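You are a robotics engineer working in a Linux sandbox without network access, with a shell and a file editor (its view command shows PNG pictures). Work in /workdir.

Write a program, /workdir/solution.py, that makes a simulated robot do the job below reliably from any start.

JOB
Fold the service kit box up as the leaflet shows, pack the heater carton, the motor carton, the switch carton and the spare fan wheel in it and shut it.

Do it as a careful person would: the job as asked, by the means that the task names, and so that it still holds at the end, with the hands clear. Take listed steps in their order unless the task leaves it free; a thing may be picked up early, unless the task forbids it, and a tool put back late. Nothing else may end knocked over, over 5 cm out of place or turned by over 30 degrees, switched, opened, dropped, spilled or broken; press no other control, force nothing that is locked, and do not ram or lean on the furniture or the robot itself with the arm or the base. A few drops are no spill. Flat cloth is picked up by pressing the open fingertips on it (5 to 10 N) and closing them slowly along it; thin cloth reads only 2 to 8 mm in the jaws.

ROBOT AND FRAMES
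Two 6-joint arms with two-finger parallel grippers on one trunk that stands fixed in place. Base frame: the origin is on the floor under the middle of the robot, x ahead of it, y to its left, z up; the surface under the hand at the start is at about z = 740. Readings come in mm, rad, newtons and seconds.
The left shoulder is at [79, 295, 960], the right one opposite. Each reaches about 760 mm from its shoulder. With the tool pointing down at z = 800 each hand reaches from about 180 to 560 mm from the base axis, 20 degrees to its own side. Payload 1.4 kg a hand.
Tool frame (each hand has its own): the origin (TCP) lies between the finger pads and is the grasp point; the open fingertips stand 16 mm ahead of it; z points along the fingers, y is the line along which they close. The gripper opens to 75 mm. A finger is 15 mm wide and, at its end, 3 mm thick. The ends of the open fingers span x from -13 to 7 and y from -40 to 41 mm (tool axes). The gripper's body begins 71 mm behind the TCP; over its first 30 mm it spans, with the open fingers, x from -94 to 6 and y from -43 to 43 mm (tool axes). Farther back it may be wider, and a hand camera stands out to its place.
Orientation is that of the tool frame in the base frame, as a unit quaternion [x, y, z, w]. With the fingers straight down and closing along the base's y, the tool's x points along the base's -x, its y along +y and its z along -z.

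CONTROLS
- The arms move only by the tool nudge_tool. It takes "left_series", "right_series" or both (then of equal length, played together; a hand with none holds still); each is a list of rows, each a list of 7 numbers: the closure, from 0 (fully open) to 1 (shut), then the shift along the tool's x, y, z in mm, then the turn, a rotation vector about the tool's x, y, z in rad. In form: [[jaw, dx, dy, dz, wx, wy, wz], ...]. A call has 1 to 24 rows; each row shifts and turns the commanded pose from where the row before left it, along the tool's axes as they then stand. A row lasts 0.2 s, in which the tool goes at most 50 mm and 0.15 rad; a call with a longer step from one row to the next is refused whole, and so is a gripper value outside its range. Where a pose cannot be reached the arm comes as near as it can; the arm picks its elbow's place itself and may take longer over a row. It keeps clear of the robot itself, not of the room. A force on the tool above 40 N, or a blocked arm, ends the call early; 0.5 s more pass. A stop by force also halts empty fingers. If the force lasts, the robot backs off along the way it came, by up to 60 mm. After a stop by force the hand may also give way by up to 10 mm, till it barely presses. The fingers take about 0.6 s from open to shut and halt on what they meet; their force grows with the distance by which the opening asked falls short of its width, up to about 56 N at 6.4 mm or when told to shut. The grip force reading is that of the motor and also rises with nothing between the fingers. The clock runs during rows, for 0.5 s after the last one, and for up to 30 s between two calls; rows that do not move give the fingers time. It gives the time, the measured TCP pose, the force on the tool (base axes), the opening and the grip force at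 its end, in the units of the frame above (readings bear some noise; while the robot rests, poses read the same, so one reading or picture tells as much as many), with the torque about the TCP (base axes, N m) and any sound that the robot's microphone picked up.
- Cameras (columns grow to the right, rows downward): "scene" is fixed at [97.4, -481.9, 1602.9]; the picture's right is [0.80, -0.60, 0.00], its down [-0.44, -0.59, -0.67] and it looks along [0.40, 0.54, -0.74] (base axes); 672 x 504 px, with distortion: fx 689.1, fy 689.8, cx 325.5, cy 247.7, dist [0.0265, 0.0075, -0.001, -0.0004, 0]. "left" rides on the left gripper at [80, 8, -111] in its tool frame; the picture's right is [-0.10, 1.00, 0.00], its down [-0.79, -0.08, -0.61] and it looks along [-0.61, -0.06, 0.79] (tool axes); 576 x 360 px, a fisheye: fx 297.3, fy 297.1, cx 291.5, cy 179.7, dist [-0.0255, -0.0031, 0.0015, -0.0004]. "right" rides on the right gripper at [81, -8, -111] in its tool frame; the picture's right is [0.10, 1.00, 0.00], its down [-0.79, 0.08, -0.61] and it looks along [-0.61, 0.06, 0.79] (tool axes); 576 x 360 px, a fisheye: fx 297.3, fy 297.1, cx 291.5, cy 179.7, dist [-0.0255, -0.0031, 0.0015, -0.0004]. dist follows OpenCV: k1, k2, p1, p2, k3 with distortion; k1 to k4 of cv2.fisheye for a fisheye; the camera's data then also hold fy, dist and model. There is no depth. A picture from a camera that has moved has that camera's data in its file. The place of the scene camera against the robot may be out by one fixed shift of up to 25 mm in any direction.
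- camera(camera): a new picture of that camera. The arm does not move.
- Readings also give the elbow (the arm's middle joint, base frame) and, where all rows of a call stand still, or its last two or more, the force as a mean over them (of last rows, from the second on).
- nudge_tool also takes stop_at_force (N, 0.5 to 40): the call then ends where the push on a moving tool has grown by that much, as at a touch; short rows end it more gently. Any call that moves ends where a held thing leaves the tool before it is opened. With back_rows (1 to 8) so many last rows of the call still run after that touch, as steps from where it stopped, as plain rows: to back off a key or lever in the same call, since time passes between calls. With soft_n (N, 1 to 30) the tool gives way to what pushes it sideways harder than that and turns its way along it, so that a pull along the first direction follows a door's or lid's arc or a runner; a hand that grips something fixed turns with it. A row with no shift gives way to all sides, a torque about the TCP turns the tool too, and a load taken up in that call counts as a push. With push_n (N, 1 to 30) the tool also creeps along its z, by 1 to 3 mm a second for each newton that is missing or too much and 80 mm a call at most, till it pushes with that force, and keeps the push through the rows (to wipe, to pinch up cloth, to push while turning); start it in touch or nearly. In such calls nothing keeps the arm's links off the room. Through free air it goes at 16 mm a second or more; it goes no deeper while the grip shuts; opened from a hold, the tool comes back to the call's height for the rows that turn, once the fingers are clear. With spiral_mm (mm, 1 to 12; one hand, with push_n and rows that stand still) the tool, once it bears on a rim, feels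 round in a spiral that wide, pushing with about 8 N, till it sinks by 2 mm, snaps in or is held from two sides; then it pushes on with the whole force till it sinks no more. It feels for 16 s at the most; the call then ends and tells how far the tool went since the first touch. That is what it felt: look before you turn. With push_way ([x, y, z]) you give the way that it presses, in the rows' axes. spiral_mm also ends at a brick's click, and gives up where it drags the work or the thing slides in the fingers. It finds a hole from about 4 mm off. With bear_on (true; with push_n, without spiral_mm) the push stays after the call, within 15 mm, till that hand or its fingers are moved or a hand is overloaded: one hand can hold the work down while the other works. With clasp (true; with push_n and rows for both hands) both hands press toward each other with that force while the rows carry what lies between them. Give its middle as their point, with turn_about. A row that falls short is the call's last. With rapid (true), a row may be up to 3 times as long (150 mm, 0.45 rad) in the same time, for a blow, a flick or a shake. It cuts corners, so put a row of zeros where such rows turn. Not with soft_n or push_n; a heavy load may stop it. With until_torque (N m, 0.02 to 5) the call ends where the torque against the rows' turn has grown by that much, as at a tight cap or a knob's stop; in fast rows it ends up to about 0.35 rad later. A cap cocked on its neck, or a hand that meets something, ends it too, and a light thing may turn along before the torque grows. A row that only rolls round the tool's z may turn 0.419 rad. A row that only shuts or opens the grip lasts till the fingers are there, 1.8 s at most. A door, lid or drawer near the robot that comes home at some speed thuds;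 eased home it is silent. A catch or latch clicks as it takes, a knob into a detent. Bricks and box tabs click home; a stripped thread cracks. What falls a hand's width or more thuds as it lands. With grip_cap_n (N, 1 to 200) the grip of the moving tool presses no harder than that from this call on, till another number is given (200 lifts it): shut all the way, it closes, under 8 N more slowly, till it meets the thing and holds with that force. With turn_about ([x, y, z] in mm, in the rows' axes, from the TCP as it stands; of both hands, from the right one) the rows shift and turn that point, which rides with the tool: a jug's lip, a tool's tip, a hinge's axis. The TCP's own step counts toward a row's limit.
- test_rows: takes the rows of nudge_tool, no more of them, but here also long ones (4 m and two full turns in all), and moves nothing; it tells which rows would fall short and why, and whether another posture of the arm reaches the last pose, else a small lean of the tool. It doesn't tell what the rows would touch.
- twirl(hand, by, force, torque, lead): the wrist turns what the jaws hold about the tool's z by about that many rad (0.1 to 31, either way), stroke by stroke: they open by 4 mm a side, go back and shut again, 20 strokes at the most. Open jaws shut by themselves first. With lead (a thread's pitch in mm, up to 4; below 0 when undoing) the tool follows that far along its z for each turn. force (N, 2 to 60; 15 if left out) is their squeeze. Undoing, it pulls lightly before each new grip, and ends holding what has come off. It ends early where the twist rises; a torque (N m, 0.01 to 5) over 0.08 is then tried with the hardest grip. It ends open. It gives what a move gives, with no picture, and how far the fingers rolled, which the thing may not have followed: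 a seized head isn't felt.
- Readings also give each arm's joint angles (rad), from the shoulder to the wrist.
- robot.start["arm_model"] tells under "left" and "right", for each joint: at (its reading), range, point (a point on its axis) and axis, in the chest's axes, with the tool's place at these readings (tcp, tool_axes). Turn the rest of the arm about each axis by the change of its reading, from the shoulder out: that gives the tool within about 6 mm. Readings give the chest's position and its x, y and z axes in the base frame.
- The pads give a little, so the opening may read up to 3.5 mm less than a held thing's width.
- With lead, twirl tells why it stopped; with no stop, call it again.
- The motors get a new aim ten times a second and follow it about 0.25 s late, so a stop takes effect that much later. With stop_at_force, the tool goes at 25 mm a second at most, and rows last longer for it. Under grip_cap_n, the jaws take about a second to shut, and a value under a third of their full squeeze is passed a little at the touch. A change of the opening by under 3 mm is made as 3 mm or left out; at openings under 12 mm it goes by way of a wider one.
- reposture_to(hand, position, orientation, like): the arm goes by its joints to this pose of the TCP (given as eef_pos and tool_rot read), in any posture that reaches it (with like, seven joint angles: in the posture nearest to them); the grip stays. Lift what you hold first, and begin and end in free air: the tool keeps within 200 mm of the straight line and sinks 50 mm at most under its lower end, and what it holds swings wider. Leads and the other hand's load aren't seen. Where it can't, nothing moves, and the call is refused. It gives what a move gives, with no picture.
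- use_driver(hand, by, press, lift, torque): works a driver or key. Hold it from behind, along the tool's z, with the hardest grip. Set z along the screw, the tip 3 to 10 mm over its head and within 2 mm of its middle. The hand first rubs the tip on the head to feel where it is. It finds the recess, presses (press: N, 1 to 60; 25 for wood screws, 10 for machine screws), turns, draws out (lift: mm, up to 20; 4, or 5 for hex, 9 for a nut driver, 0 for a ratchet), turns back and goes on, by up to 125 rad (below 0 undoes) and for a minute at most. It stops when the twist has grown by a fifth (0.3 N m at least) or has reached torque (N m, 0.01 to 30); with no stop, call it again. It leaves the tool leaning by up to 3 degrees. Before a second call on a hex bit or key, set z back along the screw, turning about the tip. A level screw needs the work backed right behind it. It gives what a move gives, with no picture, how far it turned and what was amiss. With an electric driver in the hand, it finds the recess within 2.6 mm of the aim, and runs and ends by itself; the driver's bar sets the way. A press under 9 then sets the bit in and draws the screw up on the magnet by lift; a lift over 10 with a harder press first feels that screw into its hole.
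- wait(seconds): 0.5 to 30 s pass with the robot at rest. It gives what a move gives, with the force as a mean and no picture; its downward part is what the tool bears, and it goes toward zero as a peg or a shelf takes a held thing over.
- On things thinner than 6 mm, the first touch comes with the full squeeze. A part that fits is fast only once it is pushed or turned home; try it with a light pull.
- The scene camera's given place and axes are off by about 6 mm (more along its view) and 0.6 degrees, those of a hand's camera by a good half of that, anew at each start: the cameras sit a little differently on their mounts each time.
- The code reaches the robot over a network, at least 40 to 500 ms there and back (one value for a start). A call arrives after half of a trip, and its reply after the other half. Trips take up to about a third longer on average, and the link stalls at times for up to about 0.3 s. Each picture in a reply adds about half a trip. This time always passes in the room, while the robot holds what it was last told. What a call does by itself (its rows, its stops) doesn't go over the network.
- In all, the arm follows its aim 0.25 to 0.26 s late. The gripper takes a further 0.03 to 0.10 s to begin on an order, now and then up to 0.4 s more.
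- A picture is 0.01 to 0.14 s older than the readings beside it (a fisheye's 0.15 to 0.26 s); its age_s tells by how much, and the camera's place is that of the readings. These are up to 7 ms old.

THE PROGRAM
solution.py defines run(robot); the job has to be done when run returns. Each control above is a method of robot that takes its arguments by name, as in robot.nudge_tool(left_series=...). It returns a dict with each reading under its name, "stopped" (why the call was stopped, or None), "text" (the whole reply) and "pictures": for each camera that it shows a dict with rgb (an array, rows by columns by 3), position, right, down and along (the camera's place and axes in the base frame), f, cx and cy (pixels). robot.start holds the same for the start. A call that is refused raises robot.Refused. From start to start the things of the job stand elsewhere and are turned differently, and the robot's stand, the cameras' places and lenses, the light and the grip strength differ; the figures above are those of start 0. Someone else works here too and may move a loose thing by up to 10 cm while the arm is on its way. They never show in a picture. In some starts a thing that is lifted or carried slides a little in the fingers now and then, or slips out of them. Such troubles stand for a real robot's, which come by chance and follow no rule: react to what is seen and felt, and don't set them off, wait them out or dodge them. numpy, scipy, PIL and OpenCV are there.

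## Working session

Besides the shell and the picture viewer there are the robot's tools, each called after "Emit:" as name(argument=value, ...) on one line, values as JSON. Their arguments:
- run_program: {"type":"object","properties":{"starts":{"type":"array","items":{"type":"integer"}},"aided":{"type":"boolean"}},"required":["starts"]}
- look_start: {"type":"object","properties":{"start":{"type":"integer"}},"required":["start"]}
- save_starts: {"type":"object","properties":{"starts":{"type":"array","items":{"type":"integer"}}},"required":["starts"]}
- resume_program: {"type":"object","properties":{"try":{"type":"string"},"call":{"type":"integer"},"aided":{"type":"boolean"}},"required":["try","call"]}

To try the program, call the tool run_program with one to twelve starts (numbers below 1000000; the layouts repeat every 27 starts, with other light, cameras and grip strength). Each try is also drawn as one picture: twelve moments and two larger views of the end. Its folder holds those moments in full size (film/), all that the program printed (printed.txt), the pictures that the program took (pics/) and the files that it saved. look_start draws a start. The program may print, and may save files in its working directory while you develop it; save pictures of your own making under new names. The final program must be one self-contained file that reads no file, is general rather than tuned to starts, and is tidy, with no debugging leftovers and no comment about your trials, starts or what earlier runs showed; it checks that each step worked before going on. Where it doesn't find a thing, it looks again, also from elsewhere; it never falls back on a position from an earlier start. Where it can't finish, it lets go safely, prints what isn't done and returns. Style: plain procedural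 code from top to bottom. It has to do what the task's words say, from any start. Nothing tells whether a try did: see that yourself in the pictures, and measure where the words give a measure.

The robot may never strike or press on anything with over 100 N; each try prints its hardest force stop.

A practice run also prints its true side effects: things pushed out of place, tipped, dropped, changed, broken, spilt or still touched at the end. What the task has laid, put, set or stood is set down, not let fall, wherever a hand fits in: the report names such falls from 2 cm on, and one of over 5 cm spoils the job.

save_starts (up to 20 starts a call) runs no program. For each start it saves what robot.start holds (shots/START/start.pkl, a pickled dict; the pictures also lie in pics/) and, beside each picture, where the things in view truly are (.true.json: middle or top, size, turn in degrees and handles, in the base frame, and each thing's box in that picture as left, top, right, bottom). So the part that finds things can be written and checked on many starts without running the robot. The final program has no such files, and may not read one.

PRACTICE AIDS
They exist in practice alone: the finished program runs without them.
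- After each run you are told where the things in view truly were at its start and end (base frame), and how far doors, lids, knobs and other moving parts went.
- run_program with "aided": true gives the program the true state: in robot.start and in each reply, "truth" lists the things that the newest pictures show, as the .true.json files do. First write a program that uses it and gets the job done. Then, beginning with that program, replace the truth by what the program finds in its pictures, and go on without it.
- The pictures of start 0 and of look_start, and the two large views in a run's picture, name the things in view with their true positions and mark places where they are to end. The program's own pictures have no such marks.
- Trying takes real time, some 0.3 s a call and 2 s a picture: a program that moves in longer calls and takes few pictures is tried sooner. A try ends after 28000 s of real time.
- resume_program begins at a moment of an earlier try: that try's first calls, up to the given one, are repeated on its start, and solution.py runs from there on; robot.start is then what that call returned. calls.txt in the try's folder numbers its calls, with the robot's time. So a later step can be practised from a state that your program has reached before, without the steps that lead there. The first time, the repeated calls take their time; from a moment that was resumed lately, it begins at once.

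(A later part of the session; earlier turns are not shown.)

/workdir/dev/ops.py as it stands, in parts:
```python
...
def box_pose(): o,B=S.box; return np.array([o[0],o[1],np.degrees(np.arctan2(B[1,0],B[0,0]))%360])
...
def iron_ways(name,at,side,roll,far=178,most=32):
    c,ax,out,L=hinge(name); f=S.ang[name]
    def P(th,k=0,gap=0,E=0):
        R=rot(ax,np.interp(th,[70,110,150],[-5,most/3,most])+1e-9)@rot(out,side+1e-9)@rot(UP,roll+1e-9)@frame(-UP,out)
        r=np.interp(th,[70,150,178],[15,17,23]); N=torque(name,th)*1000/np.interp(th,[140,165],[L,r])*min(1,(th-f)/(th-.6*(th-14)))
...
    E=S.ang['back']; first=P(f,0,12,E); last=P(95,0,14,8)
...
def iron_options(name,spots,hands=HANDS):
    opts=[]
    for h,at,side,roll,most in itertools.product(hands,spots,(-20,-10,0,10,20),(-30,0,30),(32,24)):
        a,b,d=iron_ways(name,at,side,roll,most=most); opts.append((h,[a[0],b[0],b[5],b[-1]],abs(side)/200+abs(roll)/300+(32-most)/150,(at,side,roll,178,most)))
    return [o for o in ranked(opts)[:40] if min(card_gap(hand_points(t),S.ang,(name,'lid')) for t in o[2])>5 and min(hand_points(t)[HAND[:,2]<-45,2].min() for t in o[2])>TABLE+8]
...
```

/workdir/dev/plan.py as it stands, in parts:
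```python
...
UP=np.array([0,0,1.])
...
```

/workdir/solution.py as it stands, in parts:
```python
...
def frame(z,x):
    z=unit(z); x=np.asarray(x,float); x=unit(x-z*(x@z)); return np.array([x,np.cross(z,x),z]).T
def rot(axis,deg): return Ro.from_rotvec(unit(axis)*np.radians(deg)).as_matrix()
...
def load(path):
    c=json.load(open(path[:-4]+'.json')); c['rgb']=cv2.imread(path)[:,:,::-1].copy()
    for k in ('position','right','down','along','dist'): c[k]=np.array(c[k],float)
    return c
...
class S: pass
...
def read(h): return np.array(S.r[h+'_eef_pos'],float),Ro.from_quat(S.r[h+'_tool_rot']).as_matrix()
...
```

```bash
cd /workdir && cat dev/geo.py dev/ops.py dev/e1.py dev/mk.sh dev/off.py dev/lg.sh
```

```text
from scipy.spatial import cKDTree
def poses(ang):
    T={'floor':(np.eye(3),np.zeros(3))}
    for n,(par,pt,ax,_) in PANELS.items():
        if par:
            R=rot([*ax,0],ang.get(n,0)); c=np.array([*pt,1.5]); T[n]=(T[par][0]@R,T[par][1]+T[par][0]@(c-R@c))
    if S.tipped:
        R,t=T['back']; T={n:(R.T@a,R.T@(b-t)) for n,(a,b) in T.items()}
    return T
def hand_shape():
    P=[]
    for s in (1,-1):
        for z,t,x0 in [(16,3,-7),(8,4.5,-13),(0,6,-18),(-10,7.5,-25),(-20,12,-31),(-30,16,-38),(-40,20,-46),(-50,24,-56),(-64,24,-70)]:
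            for x in np.linspace(x0,5,max(2,int((5-x0)/14)+1)): P+=[(x,0,z,s),(x,s*t*(1 if x>-10 else .7),z,s)]
    P+=[(x,y,z,0) for x in np.linspace(-94,6,6) for y in np.linspace(-46,46,6) for z in (-71,-101)]
    P+=[(-44+36*np.cos(a),36*np.sin(a),z,0) for z in (-120,-145,-170,-195) for a in np.arange(0,6.28,.63)]
    P+=[(x,0,-125,0) for x in (10,30,50)]+[(88+20*i,26*j,-121+20*k,0) for i in(-1,0,1) for j in(-1,0,1) for k in(-1,0,1)]
    return np.array(P,float)
HAND=hand_shape()
def hand_points(t):
    p,R,w=t[:3]; return p+(HAND[:,:3]+np.outer(HAND[:,3],[0,w/2,0]))@R.T
def arm_points(h,t):
    J=ik(h,*t[:2])[2]; ring=np.r_[np.eye(3),-np.eye(3)]*38
    return np.vstack([hand_points(t)]+[a+(b-a)*k+ring for a,b,n in ((J[1],J[2],8),(J[2],J[3],3)) for k in np.linspace(0,1,n)])
def polydist(q,poly):
    a=np.array(poly,float); b=np.roll(a,-1,0); d=b-a
    t=np.clip(((q[:,None]-a)*d).sum(2)/(d*d).sum(1),0,1); e=np.linalg.norm(q[:,None]-a-t[...,None]*d,axis=2).min(1)
    cr=((a[:,1]>q[:,None,1])!=(b[:,1]>q[:,None,1]))&(q[:,None,0]<a[:,0]+(q[:,None,1]-a[:,1])*d[:,0]/np.where(d[:,1]==0,1,d[:,1]))
    return np.where(cr.sum(1)%2==1,0,e)
def card_gap(P,ang,skip=()):
    o,B=S.box; P=(P-o)@B; gap=99
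    for n,(Rn,tn) in poses(ang).items():
        q=(P-tn)@Rn; q=q[abs(q[:,2])<30]
        if n not in skip and len(q): gap=min(gap,np.hypot(polydist(q[:,:2],PANELS[n][3]),q[:,2]-1.5).min()-1.5)
    return gap
def reach(h,t):
    m=9
    for p,R in [t[:2]]+([command(h,t)] if t[3] is not None else []):
        q,res,J=ik(h,p,R); P=hand_points((p,R,40)); m=min(m,np.min(q-LO),np.min(HI-q),res/100,(min(J[2][0],J[3][0])-165)/200,np.min(P[:,0]+25*(HAND[:,0]>55)-np.interp(P[:,2],[850,930],[178,150]))/150)
    m=min(m,(120-np.linalg.norm(p-t[0]))/100,(.36-Ro.from_matrix(R@t[1].T).magnitude())*3)
    return min(m,(hand_points(t)[HAND[:,2]<-45,2].min()-TABLE)/100)
def ranked(options,least=0.):
    """options: (hand, ways, penalty, data); best first, as (score, hand, ways, data)"""
    out=[(min(.3,min(reach(h,t) for t in ways)),pen,h,ways,d) for h,ways,pen,d in options]
    return sorted([(m-pen,h,ways,d) for m,pen,h,ways,d in out if m>least],key=lambda o:-o[0])
def swept(h,ways):
    return np.vstack([arm_points(h,t) for t in ways]+[arm_points(h,(*command(h,t),t[2])) for t in ways if t[3] is not None])
def pair(work,holds):
    """the best working option with the best holding option that keeps clear of it"""
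    best=(-9,None,None); pts={}
    for w in work[:40]:
        if w[0]<=best[0]: break
        tree=cKDTree(swept(w[1],w[2]))
        for i,k in enumerate(holds):
            if min(w[0],k[0])+.2*(w[0]+k[0])-.12<=best[0]: break
            if k[1]==w[1]: continue
            if i not in pts: pts[i]=swept(k[1],k[2])
            gap=tree.query(pts[i],distance_upper_bound=70)[0].min(); s=min(w[0],k[0],(gap-28)/100)+.2*(w[0]+k[0])-.12
            if s>best[0]: best=(s,w,k,gap)
    log('   pair',round(best[0],2),round(best[1][0],2),best[1][1],np.round((S.box[1].T@best[1][2][0][1])[:,[0,2]].T,1).tolist(),round(best[2][0],2),best[2][3],np.round(best[3]))
    return best[1:3]
import itertools
TRUE={'sideR':'right side','sideL':'left side','flap':'lid flap','wingR':'right lid wing','wingL':'left lid wing','fearR':'right front ear','fearL':'left front ear','bearR':'right back ear','bearL':'left back ear','front':'front wall','top':'wall top','inner':'inner wall','back':'back wall','lid':'lid'}
def tang(n): return S.truth[TRUE[n]]['now']
def btip(p,R,w=None,F=None): return inbox(np.asarray(p,float)-16*R[:,2],R,w,F)
def scoop_pose(name,at,R0,a,tilt,w,P=0,dz=0,wc=None,share=0):
    c,ax,out,L=hinge(name); A=np.array([*at,3.+dz+6*abs(R0[2,0])])-out*a; T=rot(ax,tilt); R=T@R0
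    return inbox(A+T@out*w/2-16*R[:,2],R,w if wc is None else wc,P*unit(-UP+.45*R[:,2]*(tilt>10)),A+T@out*w*share)
def push_pose(name,at,R0,phi,lam,s,Fr=0,Ft=0,off=(0,0),w=30):
    """the outer finger's tip `s` past the panel's edge"""
    c,ax,out,L=hinge(name); T=rot(ax,phi); Q=rot(ax,-lam); R=Q@R0
    p=np.array([*at,1.5])+T@(out*L-UP*1.5)-s*rot(ax,max(phi,90-lam))@out+out*off[0]+UP*off[1]
    return inbox(p-Q@out*w/2-16*R[:,2],R,w,-T@out*Fr+T@UP*Ft,p)
def upright(name,lean,flip):
    c,ax,out,L=hinge(name); return rot(out,lean)@frame(-UP,flip*ax)
def truebox():
    b=S.truth.get('service kit box')
    if b and not S.tipped: S.box=(np.array([b['centre'][0]+2,b['centre'][1]+.8,TABLE]),rot(UP,b['yaw']))
    for n,y in (('back wall',69),('lid',118)):
        if S.tipped and n in S.truth:
            t=S.truth[n]; B=rot(UP,np.degrees(np.arctan2(t['axis'][1],t['axis'][0]))); S.box=(np.array([t['pivot'][0]+2,t['pivot'][1]+.8,TABLE])-B@[0,y,0],B)
    S.ang.update({n:tang(n) for n in TRUE if TRUE[n] in S.truth})
def go_home(h):
    if np.linalg.norm(S.want[h][0]-home(h)[0])>15: swing('home',**{h:home(h)})
def other(h): return HANDS[h=='left']
def press_pose(h,at,shape,P=0,dz=0,F=0):
    o,B=S.box; p=o+B@at; R=pointing(h,p,*shape); return tip(p+UP*(dz+4*np.hypot(*R[:2,2])),R,0,P*unit(-UP+.2*R[:,2])+F if P else None)
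def holds(h,spots,P=20,skip=('floor',)):
    """spots: (place, penalty)"""
    opts=ranked([(h,[press_pose(h,np.array(at),(l,s,r),P),press_pose(h,np.array(at),(l,s,r),dz=70)],pen+(l+abs(s))/900,(np.array(at),(l,s,r),P)) for at,pen in spots for l in (10,25,40) for s in (-40,-20,0,20,40) for r in (0,-55,55,-105,105)])
    return [o for o in opts if card_gap(hand_points(o[2][0]),S.ang,skip)>8]
def hold(h,at,shape,P=20):
    swing('over',**{h:press_pose(h,at,shape,dz=75)}); move('near',**{h:press_pose(h,at,shape,dz=12)})
    move('hold',step=5,**{h:[press_pose(h,at,shape),press_pose(h,at,shape,P)]})
def retract(h,dz=70,w=None):
    p,R=S.want[h][:2]; move('up',step=15,**{h:[way(p,R,w),way(p+UP*dz,R)]})
def scoops(name,spots,hands=HANDS):
    L=hinge(name)[3]; opts=[]
    for h,at,l,f,top in itertools.product(hands,spots,range(-30,31,6),(1,-1),(48,42,36)):
        ways=[scoop_pose(name,at,upright(name,l,f),*x) for x in ((10,-3,L+17,0,60),(0,-3,L,20),(0,top,L,16))]
        opts.append((h,ways,abs(l)/400+(48-top)/120,(at,l,f,top)))
    return [o for o in ranked(opts)[:60] if min(card_gap(hand_points(t)[HAND[:,2]<-25],S.ang,(name,)) for t in o[2])>6]
def tilt_now(h,name):
    c,ax,out,L=hinge(name); y=S.box[1].T@now(h)[1][:,1]; y*=np.sign(y@out); return np.degrees(np.arctan2(y[2],y@out))
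def ratchet(h,name,at,lean,flip,top,goal=55,high=0):
    c,ax,out,L=hinge(name); R0=upright(name,lean,flip); P=lambda *x,**k:scoop_pose(name,at,R0,*x,**k); S.show=(h,)
    swing('over',**{h:P(10,0,L+17,0,70+high)})
    if high: move('down',step=10,**{h:[P(40,0,L+17,0,high+20),P(18,0,L+17,0,high/2),P(10,0,L+17,0,12)]})
    for k in range(8):
        f=S.ang.get(name,0); w=L*np.cos(np.radians(f+3))+3*np.sin(np.radians(f)); t=top
        if f>goal: break
        log('  stroke',round(f),round(t))
        move('down',step=5,**{h:[P(8,-3,w+17,0,8),P(8,-3,w+17),P(8,-3,w+17,20,share=.35)]})
        if f<10:
            wc=L-6; move('close',step=2,grip_cap_n=200,**{h:[P(8-k*2,-3,L+8-k*2,20,wc=L+9-k*3,share=.35) for k in range(5)]})
        else:
            wc=0; move('close',step=4,grip_cap_n=15,**{h:[P(2,-3,w+2,19,wc=0,share=.2)]*6}); w=opening(h)
        move('tilt',step=4,turn=.045,**{h:[P(0,6,w,20,wc=wc),P(0,t*.55,w,19,wc=wc),P(0,t,w,16,wc=wc)]}); pic(h); status(''); w=opening(h)
        e=min(L+17,w+45)
        move('ease',step=8,turn=.07,**{h:[P(0,t-20,w,8,wc=wc),P(0,t-20,w,2,wc=w+4),P(5,t-22,e,0,6),P(8,0,e,0,14)]}); pic(h); truebox(); status('')
    retract(h,65)
def fork_pose(name,at,R0,phi,r,t,w,F=0,psi=0,wc=None,centred=False,dz=0):
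    """the outer finger's tip on the panel's outer face at radius r"""
    c,ax,out,L=hinge(name); Q=rot(ax,phi); T=rot(ax,t); R=T@R0
    b=np.array([*at,1.5])+Q@(out*r-UP*1.5*(not centred))+T@UP*6*abs(R0[2,0])+UP*dz
    return inbox(b-T@out*w/2*(not centred)-16*R[:,2],R,w if wc is None else wc,rot(ax,-psi)@-UP*F,b)
def landing(name,far):
    L=hinge(name)[3]; r=L-14; f=np.radians(far); d=np.array([L+12+r*np.cos(f)+1.5*np.sin(f),r*np.sin(f)-1.5*np.cos(f)-1.5])
    return r,np.degrees(np.arctan2(d[1],d[0])),np.hypot(*d)
def forks(name,spots,far,hands=HANDS):
    opts=[]; r,t,w=landing(name,far)
    for h,at,l,f in itertools.product(hands,spots,range(-30,31,6),(1,-1)):
        P=lambda *x,**k:fork_pose(name,at,upright(name,l,f),*x,**k)
        opts.append((h,[P(75,r,-8,40,centred=True,dz=40),P(75,r,-8,40,3,centred=True),P(130,r,40,3,13,18),P(far,r,t,w,20,5)],abs(l)/300,(at,l,f)))
    return [o for o in ranked(opts)[:60] if min(card_gap(hand_points(t)[HAND[:,2]<-25],S.ang,(name,)) for t in o[2])>6]
def overfold(h,name,at,lean,flip,far):
    R0=upright(name,lean,flip); P=lambda *x,**k:fork_pose(name,at,R0,*x,**k); S.show=(h,); L=hinge(name)[3]
    f=S.ang[name]; r,t,w=landing(name,far); t0=max(f-90,-8)
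    swing('over',**{h:P(f,r+4,t0,40,centred=True,dz=45)})
    move('down',step=12,**{h:P(f,r+4,t0,40,centred=True,dz=-7)})
    move('pinch',step=4,grip_cap_n=200,**{h:[P(f,r,t0,20,centred=True),P(f,r,t0,8,centred=True),P(90+t0,r,t0,0,centred=True),P(90+t0,r,t0,0,4,centred=True)]})
    move('tilt',step=5,turn=.06,**{h:[P(90+x,r,x,3,p,psi,wc=0) for x,p,psi in ((10,6,0),(22,9,5),(33,12,12),(40,13,18))]}); pic(h); status('')
    move('lay',step=4,turn=.05,**{h:[P(130+(far-130)*k,r,40+(t-40)*k,3+(w-3)*k,13+7*k,18-13*k) for k in (.25,.5,.75,1,1)]}); pic(h); status('')
    Q=lambda *x:scoop_pose(name,at,R0,L+12,*x)
    move('ease',step=6,turn=.07,**{h:[Q(t,w+8,20),Q(t,w+20,18),Q(12,62,14),Q(5,75,10),Q(5,75,0),Q(0,75,0,L+25)]}); pic(h); truebox(); status('')
def finger_points():
    Z=np.arange(16,-50,-2.); zs=[-50,-40,-30,-20,-10,0,8,16]
    T=np.interp(Z,zs,[24,20,16,11.5,7.5,5.6,4.2,2.8]); X=np.interp(Z,zs,[-54,-45,-38,-31,-25,-19,-13,-5])
    return np.array([(x,s*t*k,z-16) for z,t,x0 in zip(Z,T,X) for x,k in ((5,1),(x0/2,1),(x0,.7)) for s in (1,-1)])
FINGER=finger_points()
def torque(name,deg):
    poly=np.array(PANELS[name][3]); ax=np.array(PANELS[name][2]); length=np.ptp(poly@ax)
    return .0023*length*np.radians(min(deg,.35*deg+10.4))
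def push_way(name,ang,q,R,Fn=0,gap=0,Fx=0,shape=FINGER):
    """shut fingertips against the outer face of a panel at the blank's point q"""
    Rn,tn=poses(ang)[name]; P=np.array([*q,0.])+shape@R.T@Rn
    on=polydist(P[:,:2],PANELS[name][3])<.5; P=P[on]; i=P[:,2].argmax(); off=P[i,2]
    at=tn+Rn@(P[i]-UP*off); c=tn+Rn@np.array([*q,-off-gap])
    return inbox(c-16*R[:,2],R,0,Rn[:,2]*Fn+Fx,at)
def lifted(t,dz): return way(t[0]+UP*dz,t[1],t[2])
def ear_ways(name,R,far):
    s=1 if name[-1]=='R' else -1; side='side'+name[-1]; q=(s*106.5,(65.5+42)*(1 if name[0]=='b' else -1)); f=S.ang.get(name,0); sg=S.ang[side]
    A=lambda th:{**S.ang,name:th,side:sg+np.interp(th,[0,30,90,150],[0,6,0,-6])}
    first=push_way(name,{**S.ang},q,R,gap=10)
    arc=[push_way(name,A(th),q,R,torque(name,th)/.042) for th in np.linspace(f,far,int((far-f)/15)+2)]
    back=[push_way(name,A(th),q,R,0,g) for th,g in ((far-25,0),(far-50,2),(80,8))]
    return [lifted(first,75),first],arc,back+[lifted(back[-1],70)]
SHAPES=[(l,s,r) for l in (0,12,24) for s in (-15,0,15) for r in (0,-50,50,-100,100)]
def shaped(h,q,shape): o,B=S.box; return B.T@pointing(h,o+B@q,*shape)
def ear_options(name,h,far):
    c=np.array([86.5*(1 if name[-1]=='R' else -1),65.5*(1 if name[0]=='b' else -1),0]); opts=[]
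    for shape in SHAPES:
        R=shaped(h,c,shape); a,b,d=ear_ways(name,R,far)
        opts.append((h,[a[0],b[0],b[len(b)//2],b[-1]],(shape[0]+abs(shape[1]))/200+.15*(1-R[:,0]@[-np.sign(c[0])*.2,-np.sign(c[1]),0]),R))
    return ranked(opts)
def settle(h,t,tol=2.5,n=3):
    shift=np.zeros(3)
    for i in range(n):
        e=t[0]-now(h)[0]
        if np.linalg.norm(e)<tol: break
        shift+=e; move('settle',step=5,**{h:way(t[0]+shift,*t[1:])})
def trace(tag,h,ways,per=1,gain=.8,pics=(),**kw):
    shift=np.zeros(3)
    for i in range(0,len(ways),per):
        part=ways[i:i+per]; move(tag,**{h:[way(t[0]+shift,*t[1:]) for t in part]},**kw)
        e=part[-1][0]-now(h)[0]; shift=shift+gain*e; shift*=min(1,30/np.linalg.norm(shift))
        log('        | err',np.round(-S.box[1].T@e).astype(int).tolist(),'shift',np.round(S.box[1].T@shift).astype(int).tolist())
        if pics: pic(h); status('')
    return shift
def fold_ear(h,name,R,far):
    a,b,d=ear_ways(name,R,far); S.show=HANDS
    swing('over',**{h:a[0]}); move('down',step=15,**{h:a[1]}); S.show=(h,)
    k=len(b)*6//10; move('arc',step=8,**{h:b[:k]}); pic(h); status('')
    move("arc",step=8,**{h:b[k:]}); pic(h); status('')
    move('back',step=15,**{h:d}); pic(h); truebox(); status('')

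def fold_ways(name,at,R,far):
    c,ax,out,L=hinge(name); r=L-18; q=(np.array([*at,0])+out*r)[:2]; f=S.ang[name]; A=lambda th:{**S.ang,name:th}
    first=push_way(name,A(f),q,R,gap=12)
    arc=[push_way(name,A(th),q,R,torque(name,th)/np.interp(th,[90,115],[L,r])*850*min(1,(th-f)/(th-.65*(th-16)))) for th in np.linspace(f,far,int((far-f)/12)+2)]
    rest=.65*(far-16); back=[push_way(name,A(far+(rest-far)*k),q,R,torque(name,far)/r*1000*max(0,.8-k),g) for k,g in ((.33,0),(.66,2),(1,10))]
    return [lifted(first,70),first],arc,back+[lifted(back[-1],60)]
def fold_options(name,spots,far,hands=HANDS):
    opts=[]; out=hinge(name)[2]
    for h,at,shape in itertools.product(hands,spots,SHAPES):
        R=shaped(h,np.array([*at,0]),shape); a,b,d=fold_ways(name,at,R,far)
        opts.append((h,[a[0],b[0],b[len(b)//2],b[-1]],(shape[0]+abs(shape[1]))/200+.1*(1+R[:,0]@out),(at,R)))
    return ranked(opts)
def fold(h,name,at,R,far):
    a,b,d=fold_ways(name,at,R,far); S.show=HANDS
    swing('over',**{h:a[0]}); move('down',step=15,**{h:a[1]}); S.show=(h,)
    trace('arc',h,b+b[-1:],per=2 if len(b)%2 else 2,step=8,pics=True)
    move('back',step=12,**{h:d}); pic(h); truebox(); status('')
def roll_ways(R0,x):
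    ax=-EX; out=-EY; ways=[]; f=S.ang['inner']+S.ang['top']
    for t1,t2,t3,rho,tilt,w in ((0,0,f,34,45,0),(15,7,f+16,29,45,0),(35,10,50,24,45,0),(55,11,52,22,45,0),(73,11,54,22,45,14),(84,12,60,24,38,46),(86,12,74,31,26,-5),(87,12,86,37,14,-3)):
        ang={**S.ang,'front':t1,'top':t2,'inner':t3}; T=rot(ax,-tilt); R=T@R0
        shape=FINGER*[1,1,1] if w>=0 else np.c_[FINGER[:,0],np.where(FINGER[:,1]*(R0[:,1]@out)>0,0,FINGER[:,1]),FINGER[:,2]]
        t=push_way('inner',ang,(x,-125-rho),R,min(torque('front',t1)/(rho+7+49*np.cos(np.radians(t2+t3)))*1000 if t2+t3<80 else 99,torque('inner',t3)*.45/rho*1000),shape=shape); o,B=S.box
        a=B.T@(t[0]-o)+16*R[:,2]; F=B.T@t[3]
        if w<0: w=(a[1]+70.5-w)/np.cos(np.radians(tilt)); F[1]=max(F[1],0)+2
        ways.append(inbox(a+T@out*w/2-16*R[:,2],R,w,F,a))
    first=way(ways[0][0]+S.box[1]@[0,-18,0],*ways[0][1:3])
    return [lifted(first,60),first],ways
def roll_options(hands=HANDS,xs=(0,)):
    opts=[]
    for h,l,f,x in itertools.product(hands,range(-24,25,8),(1,-1),xs):
        R0=upright('inner',l,f); a,b=roll_ways(R0,x); opts.append((h,[a[1],b[3],b[6],b[-1]],abs(l)/200+abs(x)/1000,(R0,x)))
    return ranked(opts)
def roll(h,R0,x):
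    a,b=roll_ways(R0,x); S.show=HANDS
    swing('over',**{h:a[0]}); move('down',step=8,**{h:a[1]}); S.show=(h,)
    trace('roll',h,b,step=6,turn=.08,grip_cap_n=200,pics=True,gain=.7)
def straddle(R0,x,t2,beta,rho,F,gap=1,tilt=0,wc=None):
    b=np.radians(beta); T=rot(-EX,-tilt); R=T@R0
    a=np.array([x,-69+7*np.sin(np.radians(t2))+rho*np.cos(b)+1.5*np.sin(b),50.5+7*np.cos(np.radians(t2))-rho*np.sin(b)+1.5*np.cos(b)])
    w=(a[1]+70.5+gap)/np.cos(np.radians(tilt))
    return inbox(a-T@EY*w/2-16*R[:,2],R,w if wc is None else wc,-UP*F,a)
def nudge_side(h,name):
    s=1 if name[-1]=='R' else -1; opts=[]; q=(s*(86.5+32),-35)
    for shape in SHAPES:
        R=shaped(h,np.array([*q,0]),shape); P=lambda th,*x:push_way(name,{**S.ang,name:th},q,R,*x)
        first=P(S.ang[name],0,12); opts.append((h,[lifted(first,70),first,P(92,3),P(78,0,12),lifted(P(78,0,12),70)],(shape[0]+abs(shape[1]))/200,0))
    return ranked(opts)
def nudge(h,w):
    swing('over',**{h:w[0]}); move('nudge',step=10,**{h:w[1:3]+w[2:3]}); pic(h); status(''); move('back',step=15,**{h:w[3:]}); pic(h); truebox(); status('')
def heel(x,sx,lam,z,w,F=0):
    R=rot(EY,-sx*lam+1e-9)@frame(-UP,EX*sx); a=np.array([x,-65.,z]); c=a+R@[-90,0,-87]
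    return inbox(a-16*R[:,2],R,w,-UP*F,c)
def carry(h,o1,yaw1):
    o,B=S.box; p,R=now(h); d=(yaw1-np.degrees(np.arctan2(B[1,0],B[0,0]))+180)%360-180; o1=np.array([*o1,TABLE])
    at=lambda k,dz:way(o+(o1-o)*k+rot(UP,d*k+1e-9)@(p-o)+UP*dz,rot(UP,d*k+1e-9)@R,0)
    move('carry',step=12,**{h:[at(k,2) for k in np.linspace(0,1,5)]+[at(1,0)]*2})
def lid_holds():
    return sorted(sum([holds(h,[((x,y,3),0.02*(y<118)) for x in (-55,0,55) for y in ((135,165,200) if S.tipped else (30,95,135,200))],skip=('floor','lid','back')) for h in HANDS],[]),key=lambda o:-o[0])

def box_pose(): o,B=S.box; return np.array([o[0],o[1],np.degrees(np.arctan2(B[1,0],B[0,0]))%360])
def placed(pose): return np.array([pose[0],pose[1],TABLE]),rot(UP,pose[2]+1e-9)
def tip_way(pose,x,R0,a,w,P=0,back=0):
    o,B=placed(pose); c=np.array([x,69,1.5]); T=rot(-EX,a+1e-9); R=B@T@R0
    return way(o+B@(c+T@[0,-134.5,24])-(16+back)*R[:,2],R,w,-UP*P,o+B@c)
def tip_options(h,stations):
    opts=[]
    for x,l,f in itertools.product((-55,0,55),range(-40,41,8),(1,-1)):
        R0=upright('inner',l,f); ways=[tip_way(stations[0][0],x,R0,stations[0][1],30,0,60)]+[tip_way(p,x,R0,a,9,8) for p,a in stations]
        if card_gap(hand_points(tip_way(stations[0][0],x,R0,stations[0][1],30)),S.ang,('front','top','inner','fearR','fearL'))>8: opts.append((h,ways,abs(l)/1000,(x,R0)))
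    return ranked(opts,-.1)
def tip_tray(h,stations):
    o=tip_options(h,stations)[0]; x,R0=o[3]; log('tip',round(o[0],2),x); P=lambda st,*a:tip_way(st[0],x,R0,st[1],*a); S.show=(h,); first=stations[0]; last=stations[-1]
    swing('over',**{h:P(first,36,0,60)}); move('down',step=12,**{h:P(first,36)}); move('grip',**{h:[P(first,0)]*3})
    for (p0,a0),(p1,a1) in zip(stations,stations[1:]):
        move('tip',step=12,turn=.09,**{h:[P((p0+(p1-p0)*k,a0+(a1-a0)*k),0,8*min(1,(a0+(a1-a0)*k)/30)) for k in np.linspace(0,1,5)[1:]]}); pic(h); status('')
    move('free',step=12,**{h:[P(last,0),P(last,20),P(last,36)]}); move('out',step=12,**{h:P(last,36,0,60)}); pic(h); status('')
def iron_ways(name,at,side,roll,far=178,most=32):
    c,ax,out,L=hinge(name); f=S.ang[name]
    def P(th,k=0,gap=0,E=0):
        R=rot(ax,np.interp(th,[70,110,150],[-5,most/3,most])+1e-9)@rot(out,side+1e-9)@rot(UP,roll+1e-9)@frame(-UP,out)
        r=np.interp(th,[70,150,178],[15,17,23]); N=torque(name,th)*1000/np.interp(th,[140,165],[L,r])*min(1,(th-f)/(th-.6*(th-14)))
        return push_way(name,{**S.ang,'back':E,'lid':0,name:th},(np.array([*at,0])+out*r)[:2],R,N*k,gap)
    E=S.ang['back']; first=P(f,0,12,E); last=P(95,0,14,8)
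    return [lifted(first,65),first,P(f,0,0,E*.7),P(f,0,0,E*.35),P(f)],[P(th,1) for th in np.linspace(f,far,9)],[P(155,.5),P(135,.3,1),P(115,.1,4),last,lifted(last,60)]
def iron_options(name,spots,hands=HANDS):
    opts=[]
    for h,at,side,roll,most in itertools.product(hands,spots,(-20,-10,0,10,20),(-30,0,30),(32,24)):
        a,b,d=iron_ways(name,at,side,roll,most=most); opts.append((h,[a[0],b[0],b[5],b[-1]],abs(side)/200+abs(roll)/300+(32-most)/150,(at,side,roll,178,most)))
    return [o for o in ranked(opts)[:40] if min(card_gap(hand_points(t),S.ang,(name,'lid')) for t in o[2])>5 and min(hand_points(t)[HAND[:,2]<-45,2].min() for t in o[2])>TABLE+8]
def iron(h,name,*shape):
    a,b,d=iron_ways(name,*shape); S.show=HANDS
    swing('over',**{h:a[0]}); move('down',step=12,**{h:a[1:]}); S.show=(h,); pic(h); status('')
    for part in (b[:3],b[3:5],b[5:7],b[7:]+b[-1:]): move('iron',step=8,turn=.08,**{h:part}); pic(h); status('')
    move('back',step=12,**{h:d}); pic(h); truebox(); status('')
def tray_grip(h,x,R0,a):
    P=lambda *k:tip_way(box_pose(),x,R0,a,*k); S.show=(h,)
    swing('over',**{h:P(36,0,60)}); move('down',step=12,**{h:P(36)}); move('grip',grip_cap_n=22,**{h:[P(0)]*6})
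def tray_move(h,x,R0,start,end,P=0):
    (p0,a0),(p1,a1)=start,end; S.show=(h,)
    move('tip',step=12,turn=.09,**{h:[tip_way(p0+(p1-p0)*k,x,R0,a0+(a1-a0)*k,0,3) for k in np.linspace(0,1,5)[1:]]+[tip_way(p1,x,R0,a1,0,P)]*2}); S.box=placed(p1); S.ang['back']=a1
def tray_free(h,x,R0,a):
    P=lambda *k:tip_way(box_pose(),x,R0,a,*k)
    move('free',step=12,**{h:[P(0),P(20),P(36)]}); move('out',step=12,**{h:P(36,0,60)})
def twist_way(name,at,R0,th,w,P=0,r=22,back=0):
    c,ax,out,L=hinge(name); c=np.array([*at,1.5]); T=rot(ax,th-90+1e-9); R=T@R0
    return inbox(c+T@UP*r-(16+back)*R[:,2],R,w,-UP*P,c)
def twist_options(name,spots,hands=HANDS):
    opts=[]
    for h,at,l,f,far in itertools.product(hands,spots,range(-24,25,8),(1,-1),(155,148,140)):
        P=lambda *a,**k:twist_way(name,at,upright(name,l,f),*a,**k)
        opts.append((h,[P(80,40,back=60),P(80,40),P(120,3,4),P(far,3,4)],abs(l)/200+(155-far)/60,(at,upright(name,l,f),far)))
    return [o for o in ranked(opts)[:60] if min(card_gap(hand_points(t),S.ang,(name,'lid','back','flap')) for t in o[2])>-1]
def twist(h,name,at,R0,far):
    P=lambda *a,**k:twist_way(name,at,R0,*a,**k); S.show=(h,); f=S.ang[name]
    swing('over',**{h:P(f+8,40,back=60)}); move('down',step=12,**{h:P(f+8,40)}); move('grip',grip_cap_n=25,**{h:[P(f+8,0)]*5})
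    move('twist',step=12,turn=.09,**{h:[P(105,0,4),P(130,0,5),P(far,0,6),P(far,0,6)]}); pic(h); status('')
    move('back',step=12,turn=.1,**{h:[P(130,0,4),P(90,0,2),P(90,34),P(90,34)]}); move('out',step=12,**{h:P(90,34,back=60)}); pic(h); truebox(); status('')
def lid_way(be,ga,s,lean,side,roll,N=0,gap=0,x=0):
    R=rot(EX,-lean+1e-9)@rot(EY,side+1e-9)@rot(UP,roll+1e-9)@frame(-UP,EX)
    return push_way('lid',{**S.ang,'back':be,'lid':ga},(x,118+s),R,N,gap)
def lid_ways(*shape):
    E,ga=S.ang['back'],S.ang['lid']; P=lambda *a,**k:lid_way(*a[:4],*shape,*a[4:],**k); t=P(E,ga,121,52,0,0); t=way(t[0]+UP*max(0,TABLE+6-(t[0]+16*t[1][:,2])[2]),*t[1:3]); first=way(t[0]+S.box[1]@[0,22,2],*t[1:3])
    return [lifted(first,70),first,t],[P(E+8,ga,114,52,1),P(28,5,108,48,1),P(48,10,102,38,1),P(65,18,98,28,1),P(76,20,70,24,2),P(88,25,48,22,3)],[P(90,35,44,18,3.5),P(90,45,44,15,4),P(90,55,46,12,4.5),P(90,65,52,8,4.5),P(90,73,62,4,4.5),P(90,82,75,0,4.5),P(90,90,90,0,8)]
def lid_options(h):
    opts=[]
    for side,roll in itertools.product((-20,-10,0,10,20),(0,180)):
        a,b,c=lid_ways(side,roll); opts.append((h,[a[0],a[1],b[1],b[-1],c[2],c[-1]],abs(side)/200,(side,roll)))
    return ranked(opts)
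def stop_options(h):
    opts=[]
    for lean,side,roll in itertools.product((25,35),(-20,0,20),(0,180,90)):
        R=rot(EX,lean)@rot(EY,side+1e-9)@rot(UP,roll+1e-9)@frame(-UP,EX); P=lambda y,z,F=0:btip([0,-76-y,2+z],R,0,-UP*F)
        opts.append((h,[P(12,80),P(12,10),P(0,0,8)],abs(side)/200+(35-lean)/300,0))
    return ranked(opts)
def run(robot):
    begin(robot,STATE); F,K='left','right'
    k=choose(stop_options(F)); swing('over',**{F:k[2][0]}); move('down',step=12,**{F:k[2][1]}); move('stop',step=5,**{F:k[2][2]})
    o=choose(lid_options(K)); log(o[0],o[3]); a,b,c=lid_ways(*o[3]); S.show=(K,)
    swing('over',**{K:a[0]}); move('down',step=8,**{K:a[1]}); move('under',step=5,**{K:a[2]}); pic(K); status('')
    for t in (b[:2],b[2:4],b[4:]): move('raise',step=10,**{K:t}); pic(K); status('')
    dump('up')
    for t in c: move('shut',step=6,**{K:[t,t]}); pic('scene'); status('')
    move('press',step=6,**{K:[lid_way(90,90,105,0,*o[3],15)]*4}); pic('scene'); status(''); dump('shut')
    retract(K,90); wait(2); go_home(K); retract(F,90); go_home(F); pic('scene'); status('')
#!/bin/bash
# mk.sh exp.py [RUN state]  : builds solution.py; with RUN and state name embeds that state for resume_program
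cd /workdir; cat dev/kin.py dev/cam.py dev/box.py dev/vis0.py dev/lib.py dev/geo.py dev/ops.py > solution.py
if [ -n "$2" ]; then python3 - $2 $3 >> solution.py <<'P'
import sys,glob,pickle
d=glob.glob(f'runs/{int(sys.argv[1]):03d}_*')[0]; b=open(f'{d}/state_{sys.argv[2]}.pkl','rb').read(); print('STATE=',repr(b)); print(d[5:],'call',pickle.loads(b)['n'],file=sys.stderr)
P
else echo "STATE=None" >> solution.py; fi
cat $1 >> solution.py; python3 -c "import ast;ast.parse(open('solution.py').read())"
import pickle,glob,sys
for f in ('kin','cam','box','vis0','lib','geo','ops'): exec(open(f'/workdir/dev/{f}.py').read())
S.cal={h:np.zeros(9) for h in HANDS}; S.ang={}; S.tipped=False
def setbox(x,y,yaw): S.box=(np.array([x,y,TABLE]),rot(UP,yaw))
def things(k):
    t=json.load(open(f'/workdir/shots/{k}/pics/000_scene.true.json')); return {x['name']:x for x in t.get('things',t)}
def why(h,t):
    q,res,J=ik(h,*t[:2]); m=np.minimum(q-LO,HI-q); d={**{f'j{i+1}':v for i,v in enumerate(m)},'far':res/100,'body':(min(J[2][0],J[3][0])-165)/200,'table':(hand_points(t)[HAND[:,2]<-45,2].min()-TABLE)/100}
    k=min(d,key=d.get); return f'{k}={d[k]:.2f}'
#!/bin/bash
cat /workdir/runs/$(ls /workdir/runs | tail -1)/log.txt | grep -v -e ' near ' -e ' home ' | awk '{ if ($2 ~ /^[lr]:/) {sub(/.*\|/,"        |"); if (length($0)>12) print} else print }'
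```

```bash
cd /workdir && ls runs/059_start5 runs/059_start5/pics | head -50 && dev/lg.sh | grep -v -e ' over ' -e ' up ' -e ' down ' -e ' hold ' -e '| err' -e resync | cut -c1-170 | tail -40; cat dev/sheet.py dev/crop.py
```

```text
runs/059_start5:
calls.txt
film
film.png
log.txt
pics
printed.txt
solution.py
state_shut.pkl
state_up.pkl

runs/059_start5/pics:
545_scene.json
545_scene.png
554_right.json
554_right.png
556_right.json
556_right.png
558_right.json
558_right.png
560_right.json
560_right.png
562_scene.json
562_scene.png
564_scene.json
564_scene.png
566_scene.json
566_scene.png
568_scene.json
568_scene.png
570_scene.json
570_scene.png
572_scene.json
572_scene.png
574_scene.json
574_scene.png
576_scene.json
576_scene.png
582_scene.json
582_scene.png
#478 stop l:[5,-92,-3] e[4,-15,-5] F[1,-7,10] o0 g46 r:[136,360,171] e[-1,2,-3] F[-1,0,-2] o75 g0 |  
0.2059648164105909 (10, 0)
#482 under r:[-1,240,5] e[-1,1,-3] F[-3,1,-2] o0 g46 |  
#484 raise r:[-2,208,76] e[-2,-1,2] F[-2,1,-1] o0 g46 | 376 58 745 y-170 t3 l=6 bwl=19
#486 raise r:[0,105,145] e[0,-1,2] F[1,2,0] o0 g46 | 375 64 775 y-171 t29 l=12 bwl=24 rs=88 ls=88
#488 raise r:[1,52,102] e[1,-3,5] F[2,3,1] o0 g46 | 374 67 755 y-171 t11 l=22 bwl=67 rbe=88 lbe=88
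#490 shut r:[1,43,92] e[1,-3,3] F[2,2,1] o0 g46 | 374 66 750 y-171 t7 bwl=79 rbe=89 lbe=89
#492 shut r:[2,38,84] e[2,-3,0] F[2,3,1] o0 g46 | 374 66 746 y-172 t4 bwl=87 rbe=89 lbe=89
#494 shut r:[3,37,77] e[3,4,-3] F[3,3,2] o0 g46 | 373 65 742 y-172 t0 bwl=90 rbe=90 lbe=90
#496 shut r:[4,34,74] e[4,11,-1] F[2,4,3] o0 g46 | 373 65 741 y-172 t0 l=30
#498 shut r:[4,30,72] e[3,19,1] F[1,4,4] o0 g46 |  l=40
#500 shut r:[4,29,72] e[4,32,8] F[2,7,6] o0 g46 |  l=42
#502 shut r:[5,31,69] e[4,49,16] F[0,8,12] o0 g46 |  
#504 press r:[9,42,56] e[8,74,2] F[-2,9,16] o0 g46 | 373 66 741 y-173 t0 l=40
   DUMP shut 505
#507 wait r:[-3,-26,150] e[-3,10,7] F[0,2,1] o0 g46 |  
import sys,glob,cv2,numpy as np,os
# sheet.py run cols scale [pattern or indices...]
d=sorted(glob.glob(f'/workdir/runs/{int(sys.argv[1]):03d}_*'))[0]; cols=int(sys.argv[2]); sc=float(sys.argv[3])
fs=[f for f in sorted(glob.glob(d+'/pics/*.png'),key=lambda f:int(os.path.basename(f).split('_')[0])) if not os.path.basename(f).startswith('000')]
if len(sys.argv)>4:
    a=sys.argv[4]
    if a=='film': fs=sorted(glob.glob(d+'/film/*.png')); a=sys.argv[5] if len(sys.argv)>5 else ':'
    if a in('left','right','scene'): fs=[f for f in fs if a in os.path.basename(f)]; a=sys.argv[5] if len(sys.argv)>5 else ':'
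    fs=eval(f'fs[{a}]') if ':' in a else [fs[int(i)] for i in a.split(',')]
ims=[]
for f in fs:
    im=cv2.imread(f); im=cv2.resize(im,None,fx=sc,fy=sc,interpolation=cv2.INTER_AREA if sc<1 else cv2.INTER_CUBIC)
    im=(255*(im/255.)**0.75).astype(np.uint8)
    cv2.putText(im,os.path.basename(f)[:-4],(5,16),0,0.55,(0,255,255),2); ims.append(im)
h=max(i.shape[0] for i in ims); w=max(i.shape[1] for i in ims)
W=np.zeros((h*((len(ims)+cols-1)//cols),w*cols,3),np.uint8)
for k,i in enumerate(ims): W[h*(k//cols):h*(k//cols)+i.shape[0],w*(k%cols):w*(k%cols)+i.shape[1]]=i
cv2.imwrite('/workdir/v/s.png',W); print(len(fs),W.shape)
import sys,glob,cv2,numpy as np
run=glob.glob(f'/workdir/runs/{int(sys.argv[1]):03d}_*')[0]; x0,y0,x1,y1=map(int,sys.argv[2].split(',')); s=float(sys.argv[3]); cols=int(sys.argv[4])
fs=sorted(glob.glob(run+'/pics/*.png')); ims=[]
for i in sys.argv[5].split(','):
    f=fs[int(i)]; im=cv2.resize(cv2.imread(f)[y0:y1,x0:x1],None,fx=s,fy=s,interpolation=cv2.INTER_CUBIC); cv2.putText(im,f.split('/')[-1][:-4],(4,14),0,.5,(0,255,255),1); ims.append(im)
while len(ims)%cols: ims.append(ims[0]*0)
cv2.imwrite('/workdir/v/s.png',np.vstack([np.hstack(ims[i:i+cols]) for i in range(0,len(ims),cols)]))
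```

```bash
cd /workdir && python3 dev/crop.py 59 180,60,520,360 1.4 3 0,5,7,9,11,13
```

```text
(no output)
```

View /workdir/v/s.png

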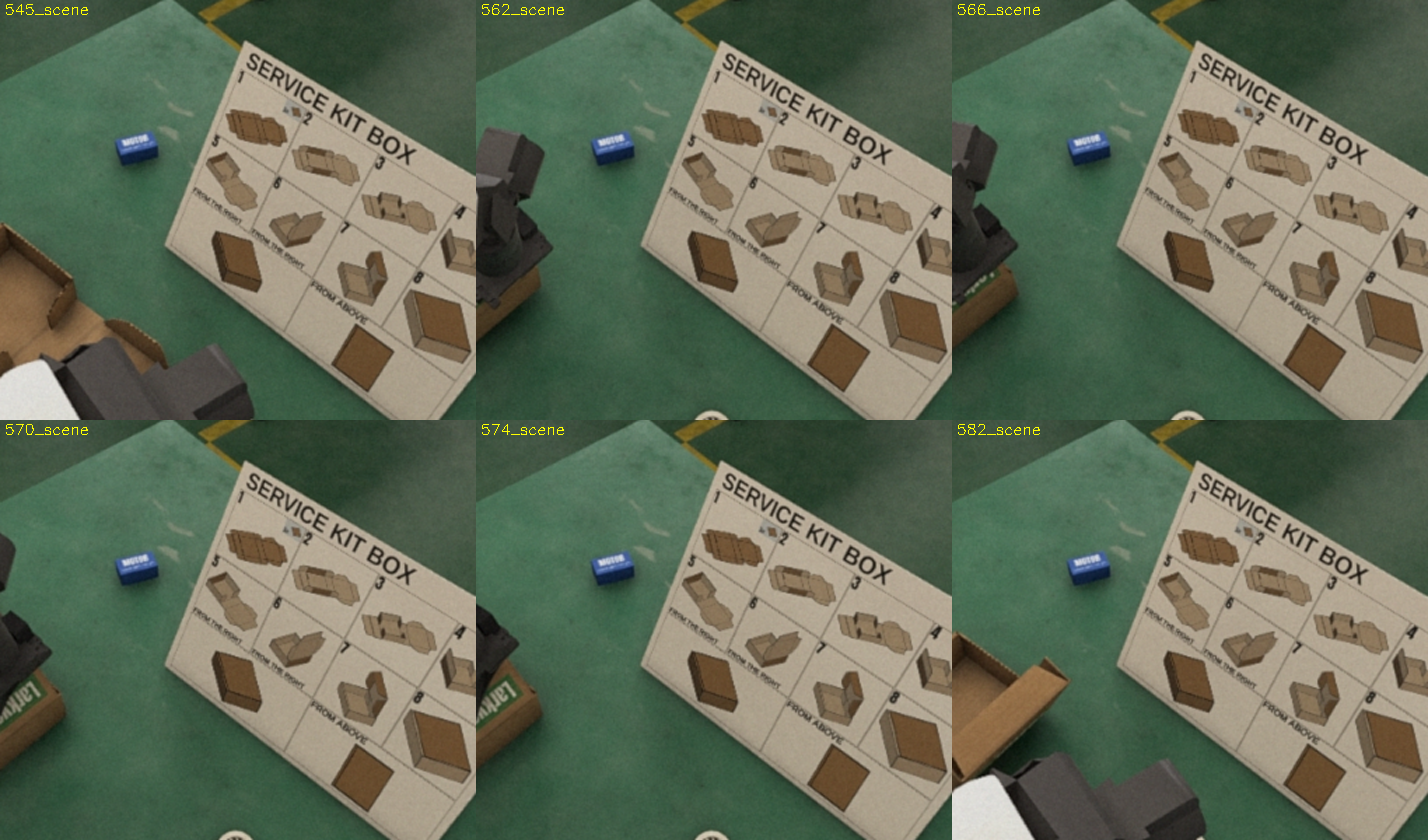

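```bash
cd /workdir && python3 dev/crop.py 59 40,130,300,380 1.7 3 0,5,8,10,12,13
```

```text
(no output)
```

View /workdir/v/s.png

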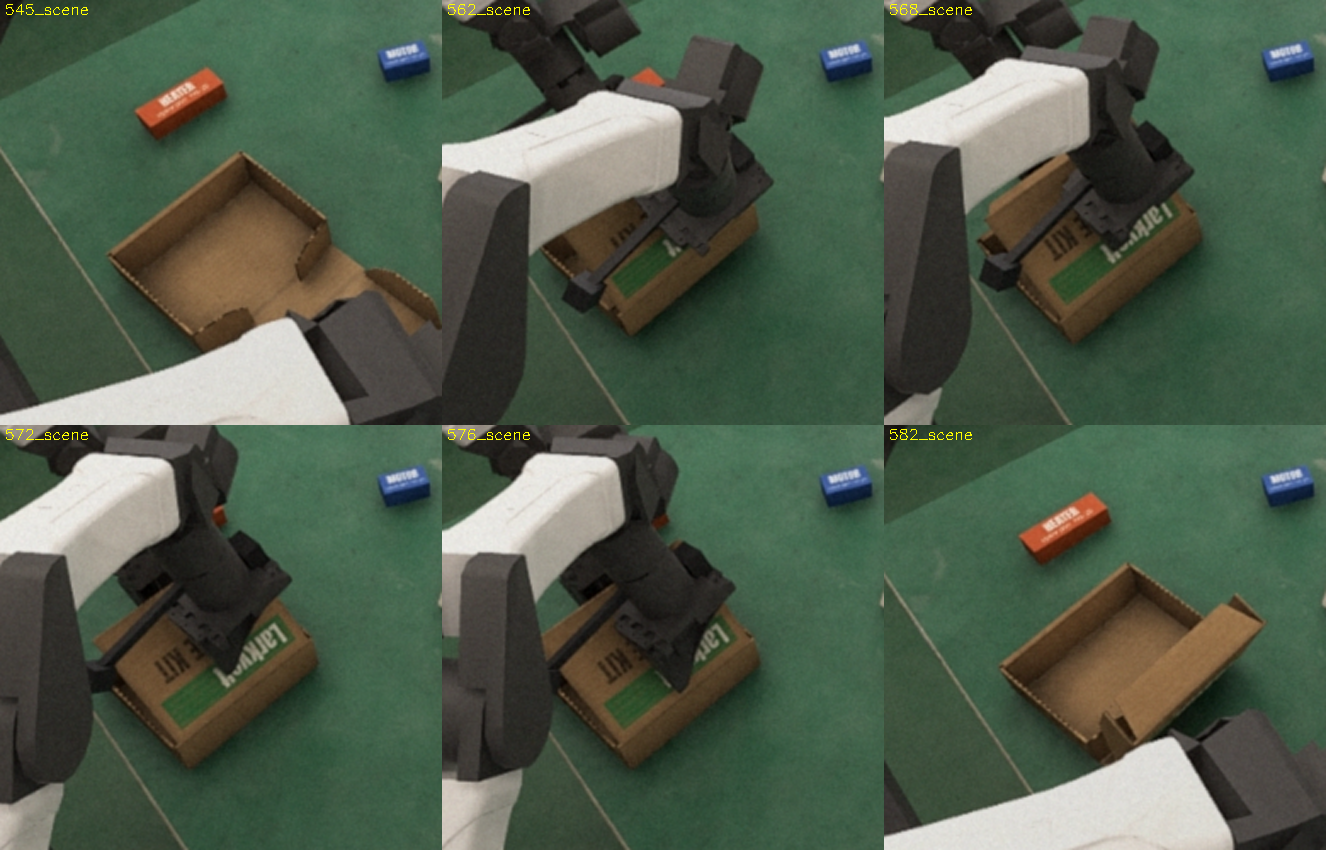

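```bash
cd /workdir
python3 - <<'E'
import re
s=open('dev/ops.py').read()
s=s.replace("""        R=rot(ax,np.interp(th,[70,110,150],[-5,most/3,most])+1e-9)@rot(out,side+1e-9)@rot(UP,roll+1e-9)@frame(-UP,out)
""","""        R=rot(ax,np.interp(th,[70,110,150],[-5,most/3,most] if abs(roll)<50 else [10,most*.6,most])+1e-9)@rot(out,side+1e-9)@rot(UP,roll+1e-9)@frame(-UP,out)
""")
s=s.replace("""    for h,at,side,roll,most in itertools.product(hands,spots,(-20,-10,0,10,20),(-30,0,30),(32,24)):
        a,b,d=iron_ways(name,at,side,roll,most=most); opts.append((h,[a[0],b[0],b[5],b[-1]],abs(side)/200+abs(roll)/300+(32-most)/150,(at,side,roll,178,most)))""","""    for h,at,side,(roll,most) in itertools.product(hands,spots,(-20,-10,0,10,20),[(r,m) for r in (-30,0,30) for m in (32,24)]+[(r,m) for r in (-90,90) for m in (52,45)]):
        a,b,d=iron_ways(name,at,side,roll,most=most); opts.append((h,[a[0],b[0],b[5],b[-1]],abs(side)/200+(abs(roll)/300+(32-most)/150 if abs(roll)<50 else .03+(52-most)/150),(at,side,roll,178,most)))""")
open('dev/ops.py','w').write(s)
E
cat > dev/t7.py <<'E'
exec(open('/workdir/dev/off.py').read())
S.log=sys.stdout
for k,v in pickle.load(open(glob.glob('/workdir/runs/058_*')[0]+'/state_open.pkl','rb')).items(): setattr(S,k,v)
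print(box_pose(),S.ang)
for o in iron_options('wingL',[(-82,196)],('right',))[:8]: print(round(o[0],2),o[3])
for o in iron_options('wingR',[(82,196)],('right',))[:8]: print(round(o[0],2),o[3])
E
python3 dev/t7.py; grep -n "def run" -A14 runs/058_start5/solution.py | cut -c1-260
```

```text
[380.   44.8 189. ] {'sideR': 88.6, 'sideL': 88.5, 'fearR': 89.6, 'fearL': 89.6, 'bearR': 79.4, 'bearL': 78.2, 'front': 89.7, 'top': 73.9, 'inner': 104.9, 'back': 4.0, 'wingR': 99.6, 'flap': 99.6, 'wingL': 82.0, 'lid': 2.7}
-0.02 ((-82, 196), -10, -90, 178, 52)
-0.03 ((-82, 196), -10, -90, 178, 45)
0.16 ((82, 196), 10, 0, 178, 24)
0.15 ((82, 196), 0, 30, 178, 24)
0.06 ((82, 196), 10, 30, 178, 24)
0.03 ((82, 196), 20, 0, 178, 24)
-0.04 ((82, 196), 20, -30, 178, 24)
-0.07 ((82, 196), 20, 30, 178, 24)
659:def run(robot):
660-    begin(robot,STATE); F,K='left','right'; S.tipped=False; go_home(K); pic('scene'); truebox(); S.ang['back']=28
661-    k=choose(holds(F,[((0,-15,3),0)])); hold(F,*k[3])
662-    n='flap'; S.ang['back']=0; o=choose(scoops(n,SP[n],[K])); log(n,o[1],o[3]); ratchet(K,n,*o[3],high=70); retract(K,50); pic(K); pic('scene'); truebox(); status(''); dump('flap_up')
663-    for n in ('flap','wingR'):
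664-        o=choose(iron_options(n,SP[n],[K])); log('iron',n,o[0],o[3],S.ang['back']); iron(K,n,*o[3]); pic('scene'); truebox(); status(''); dump(n)
665-    retract(F,90); go_home(F); go_home(K); pic('scene'); truebox(); status(''); dump('open')
```

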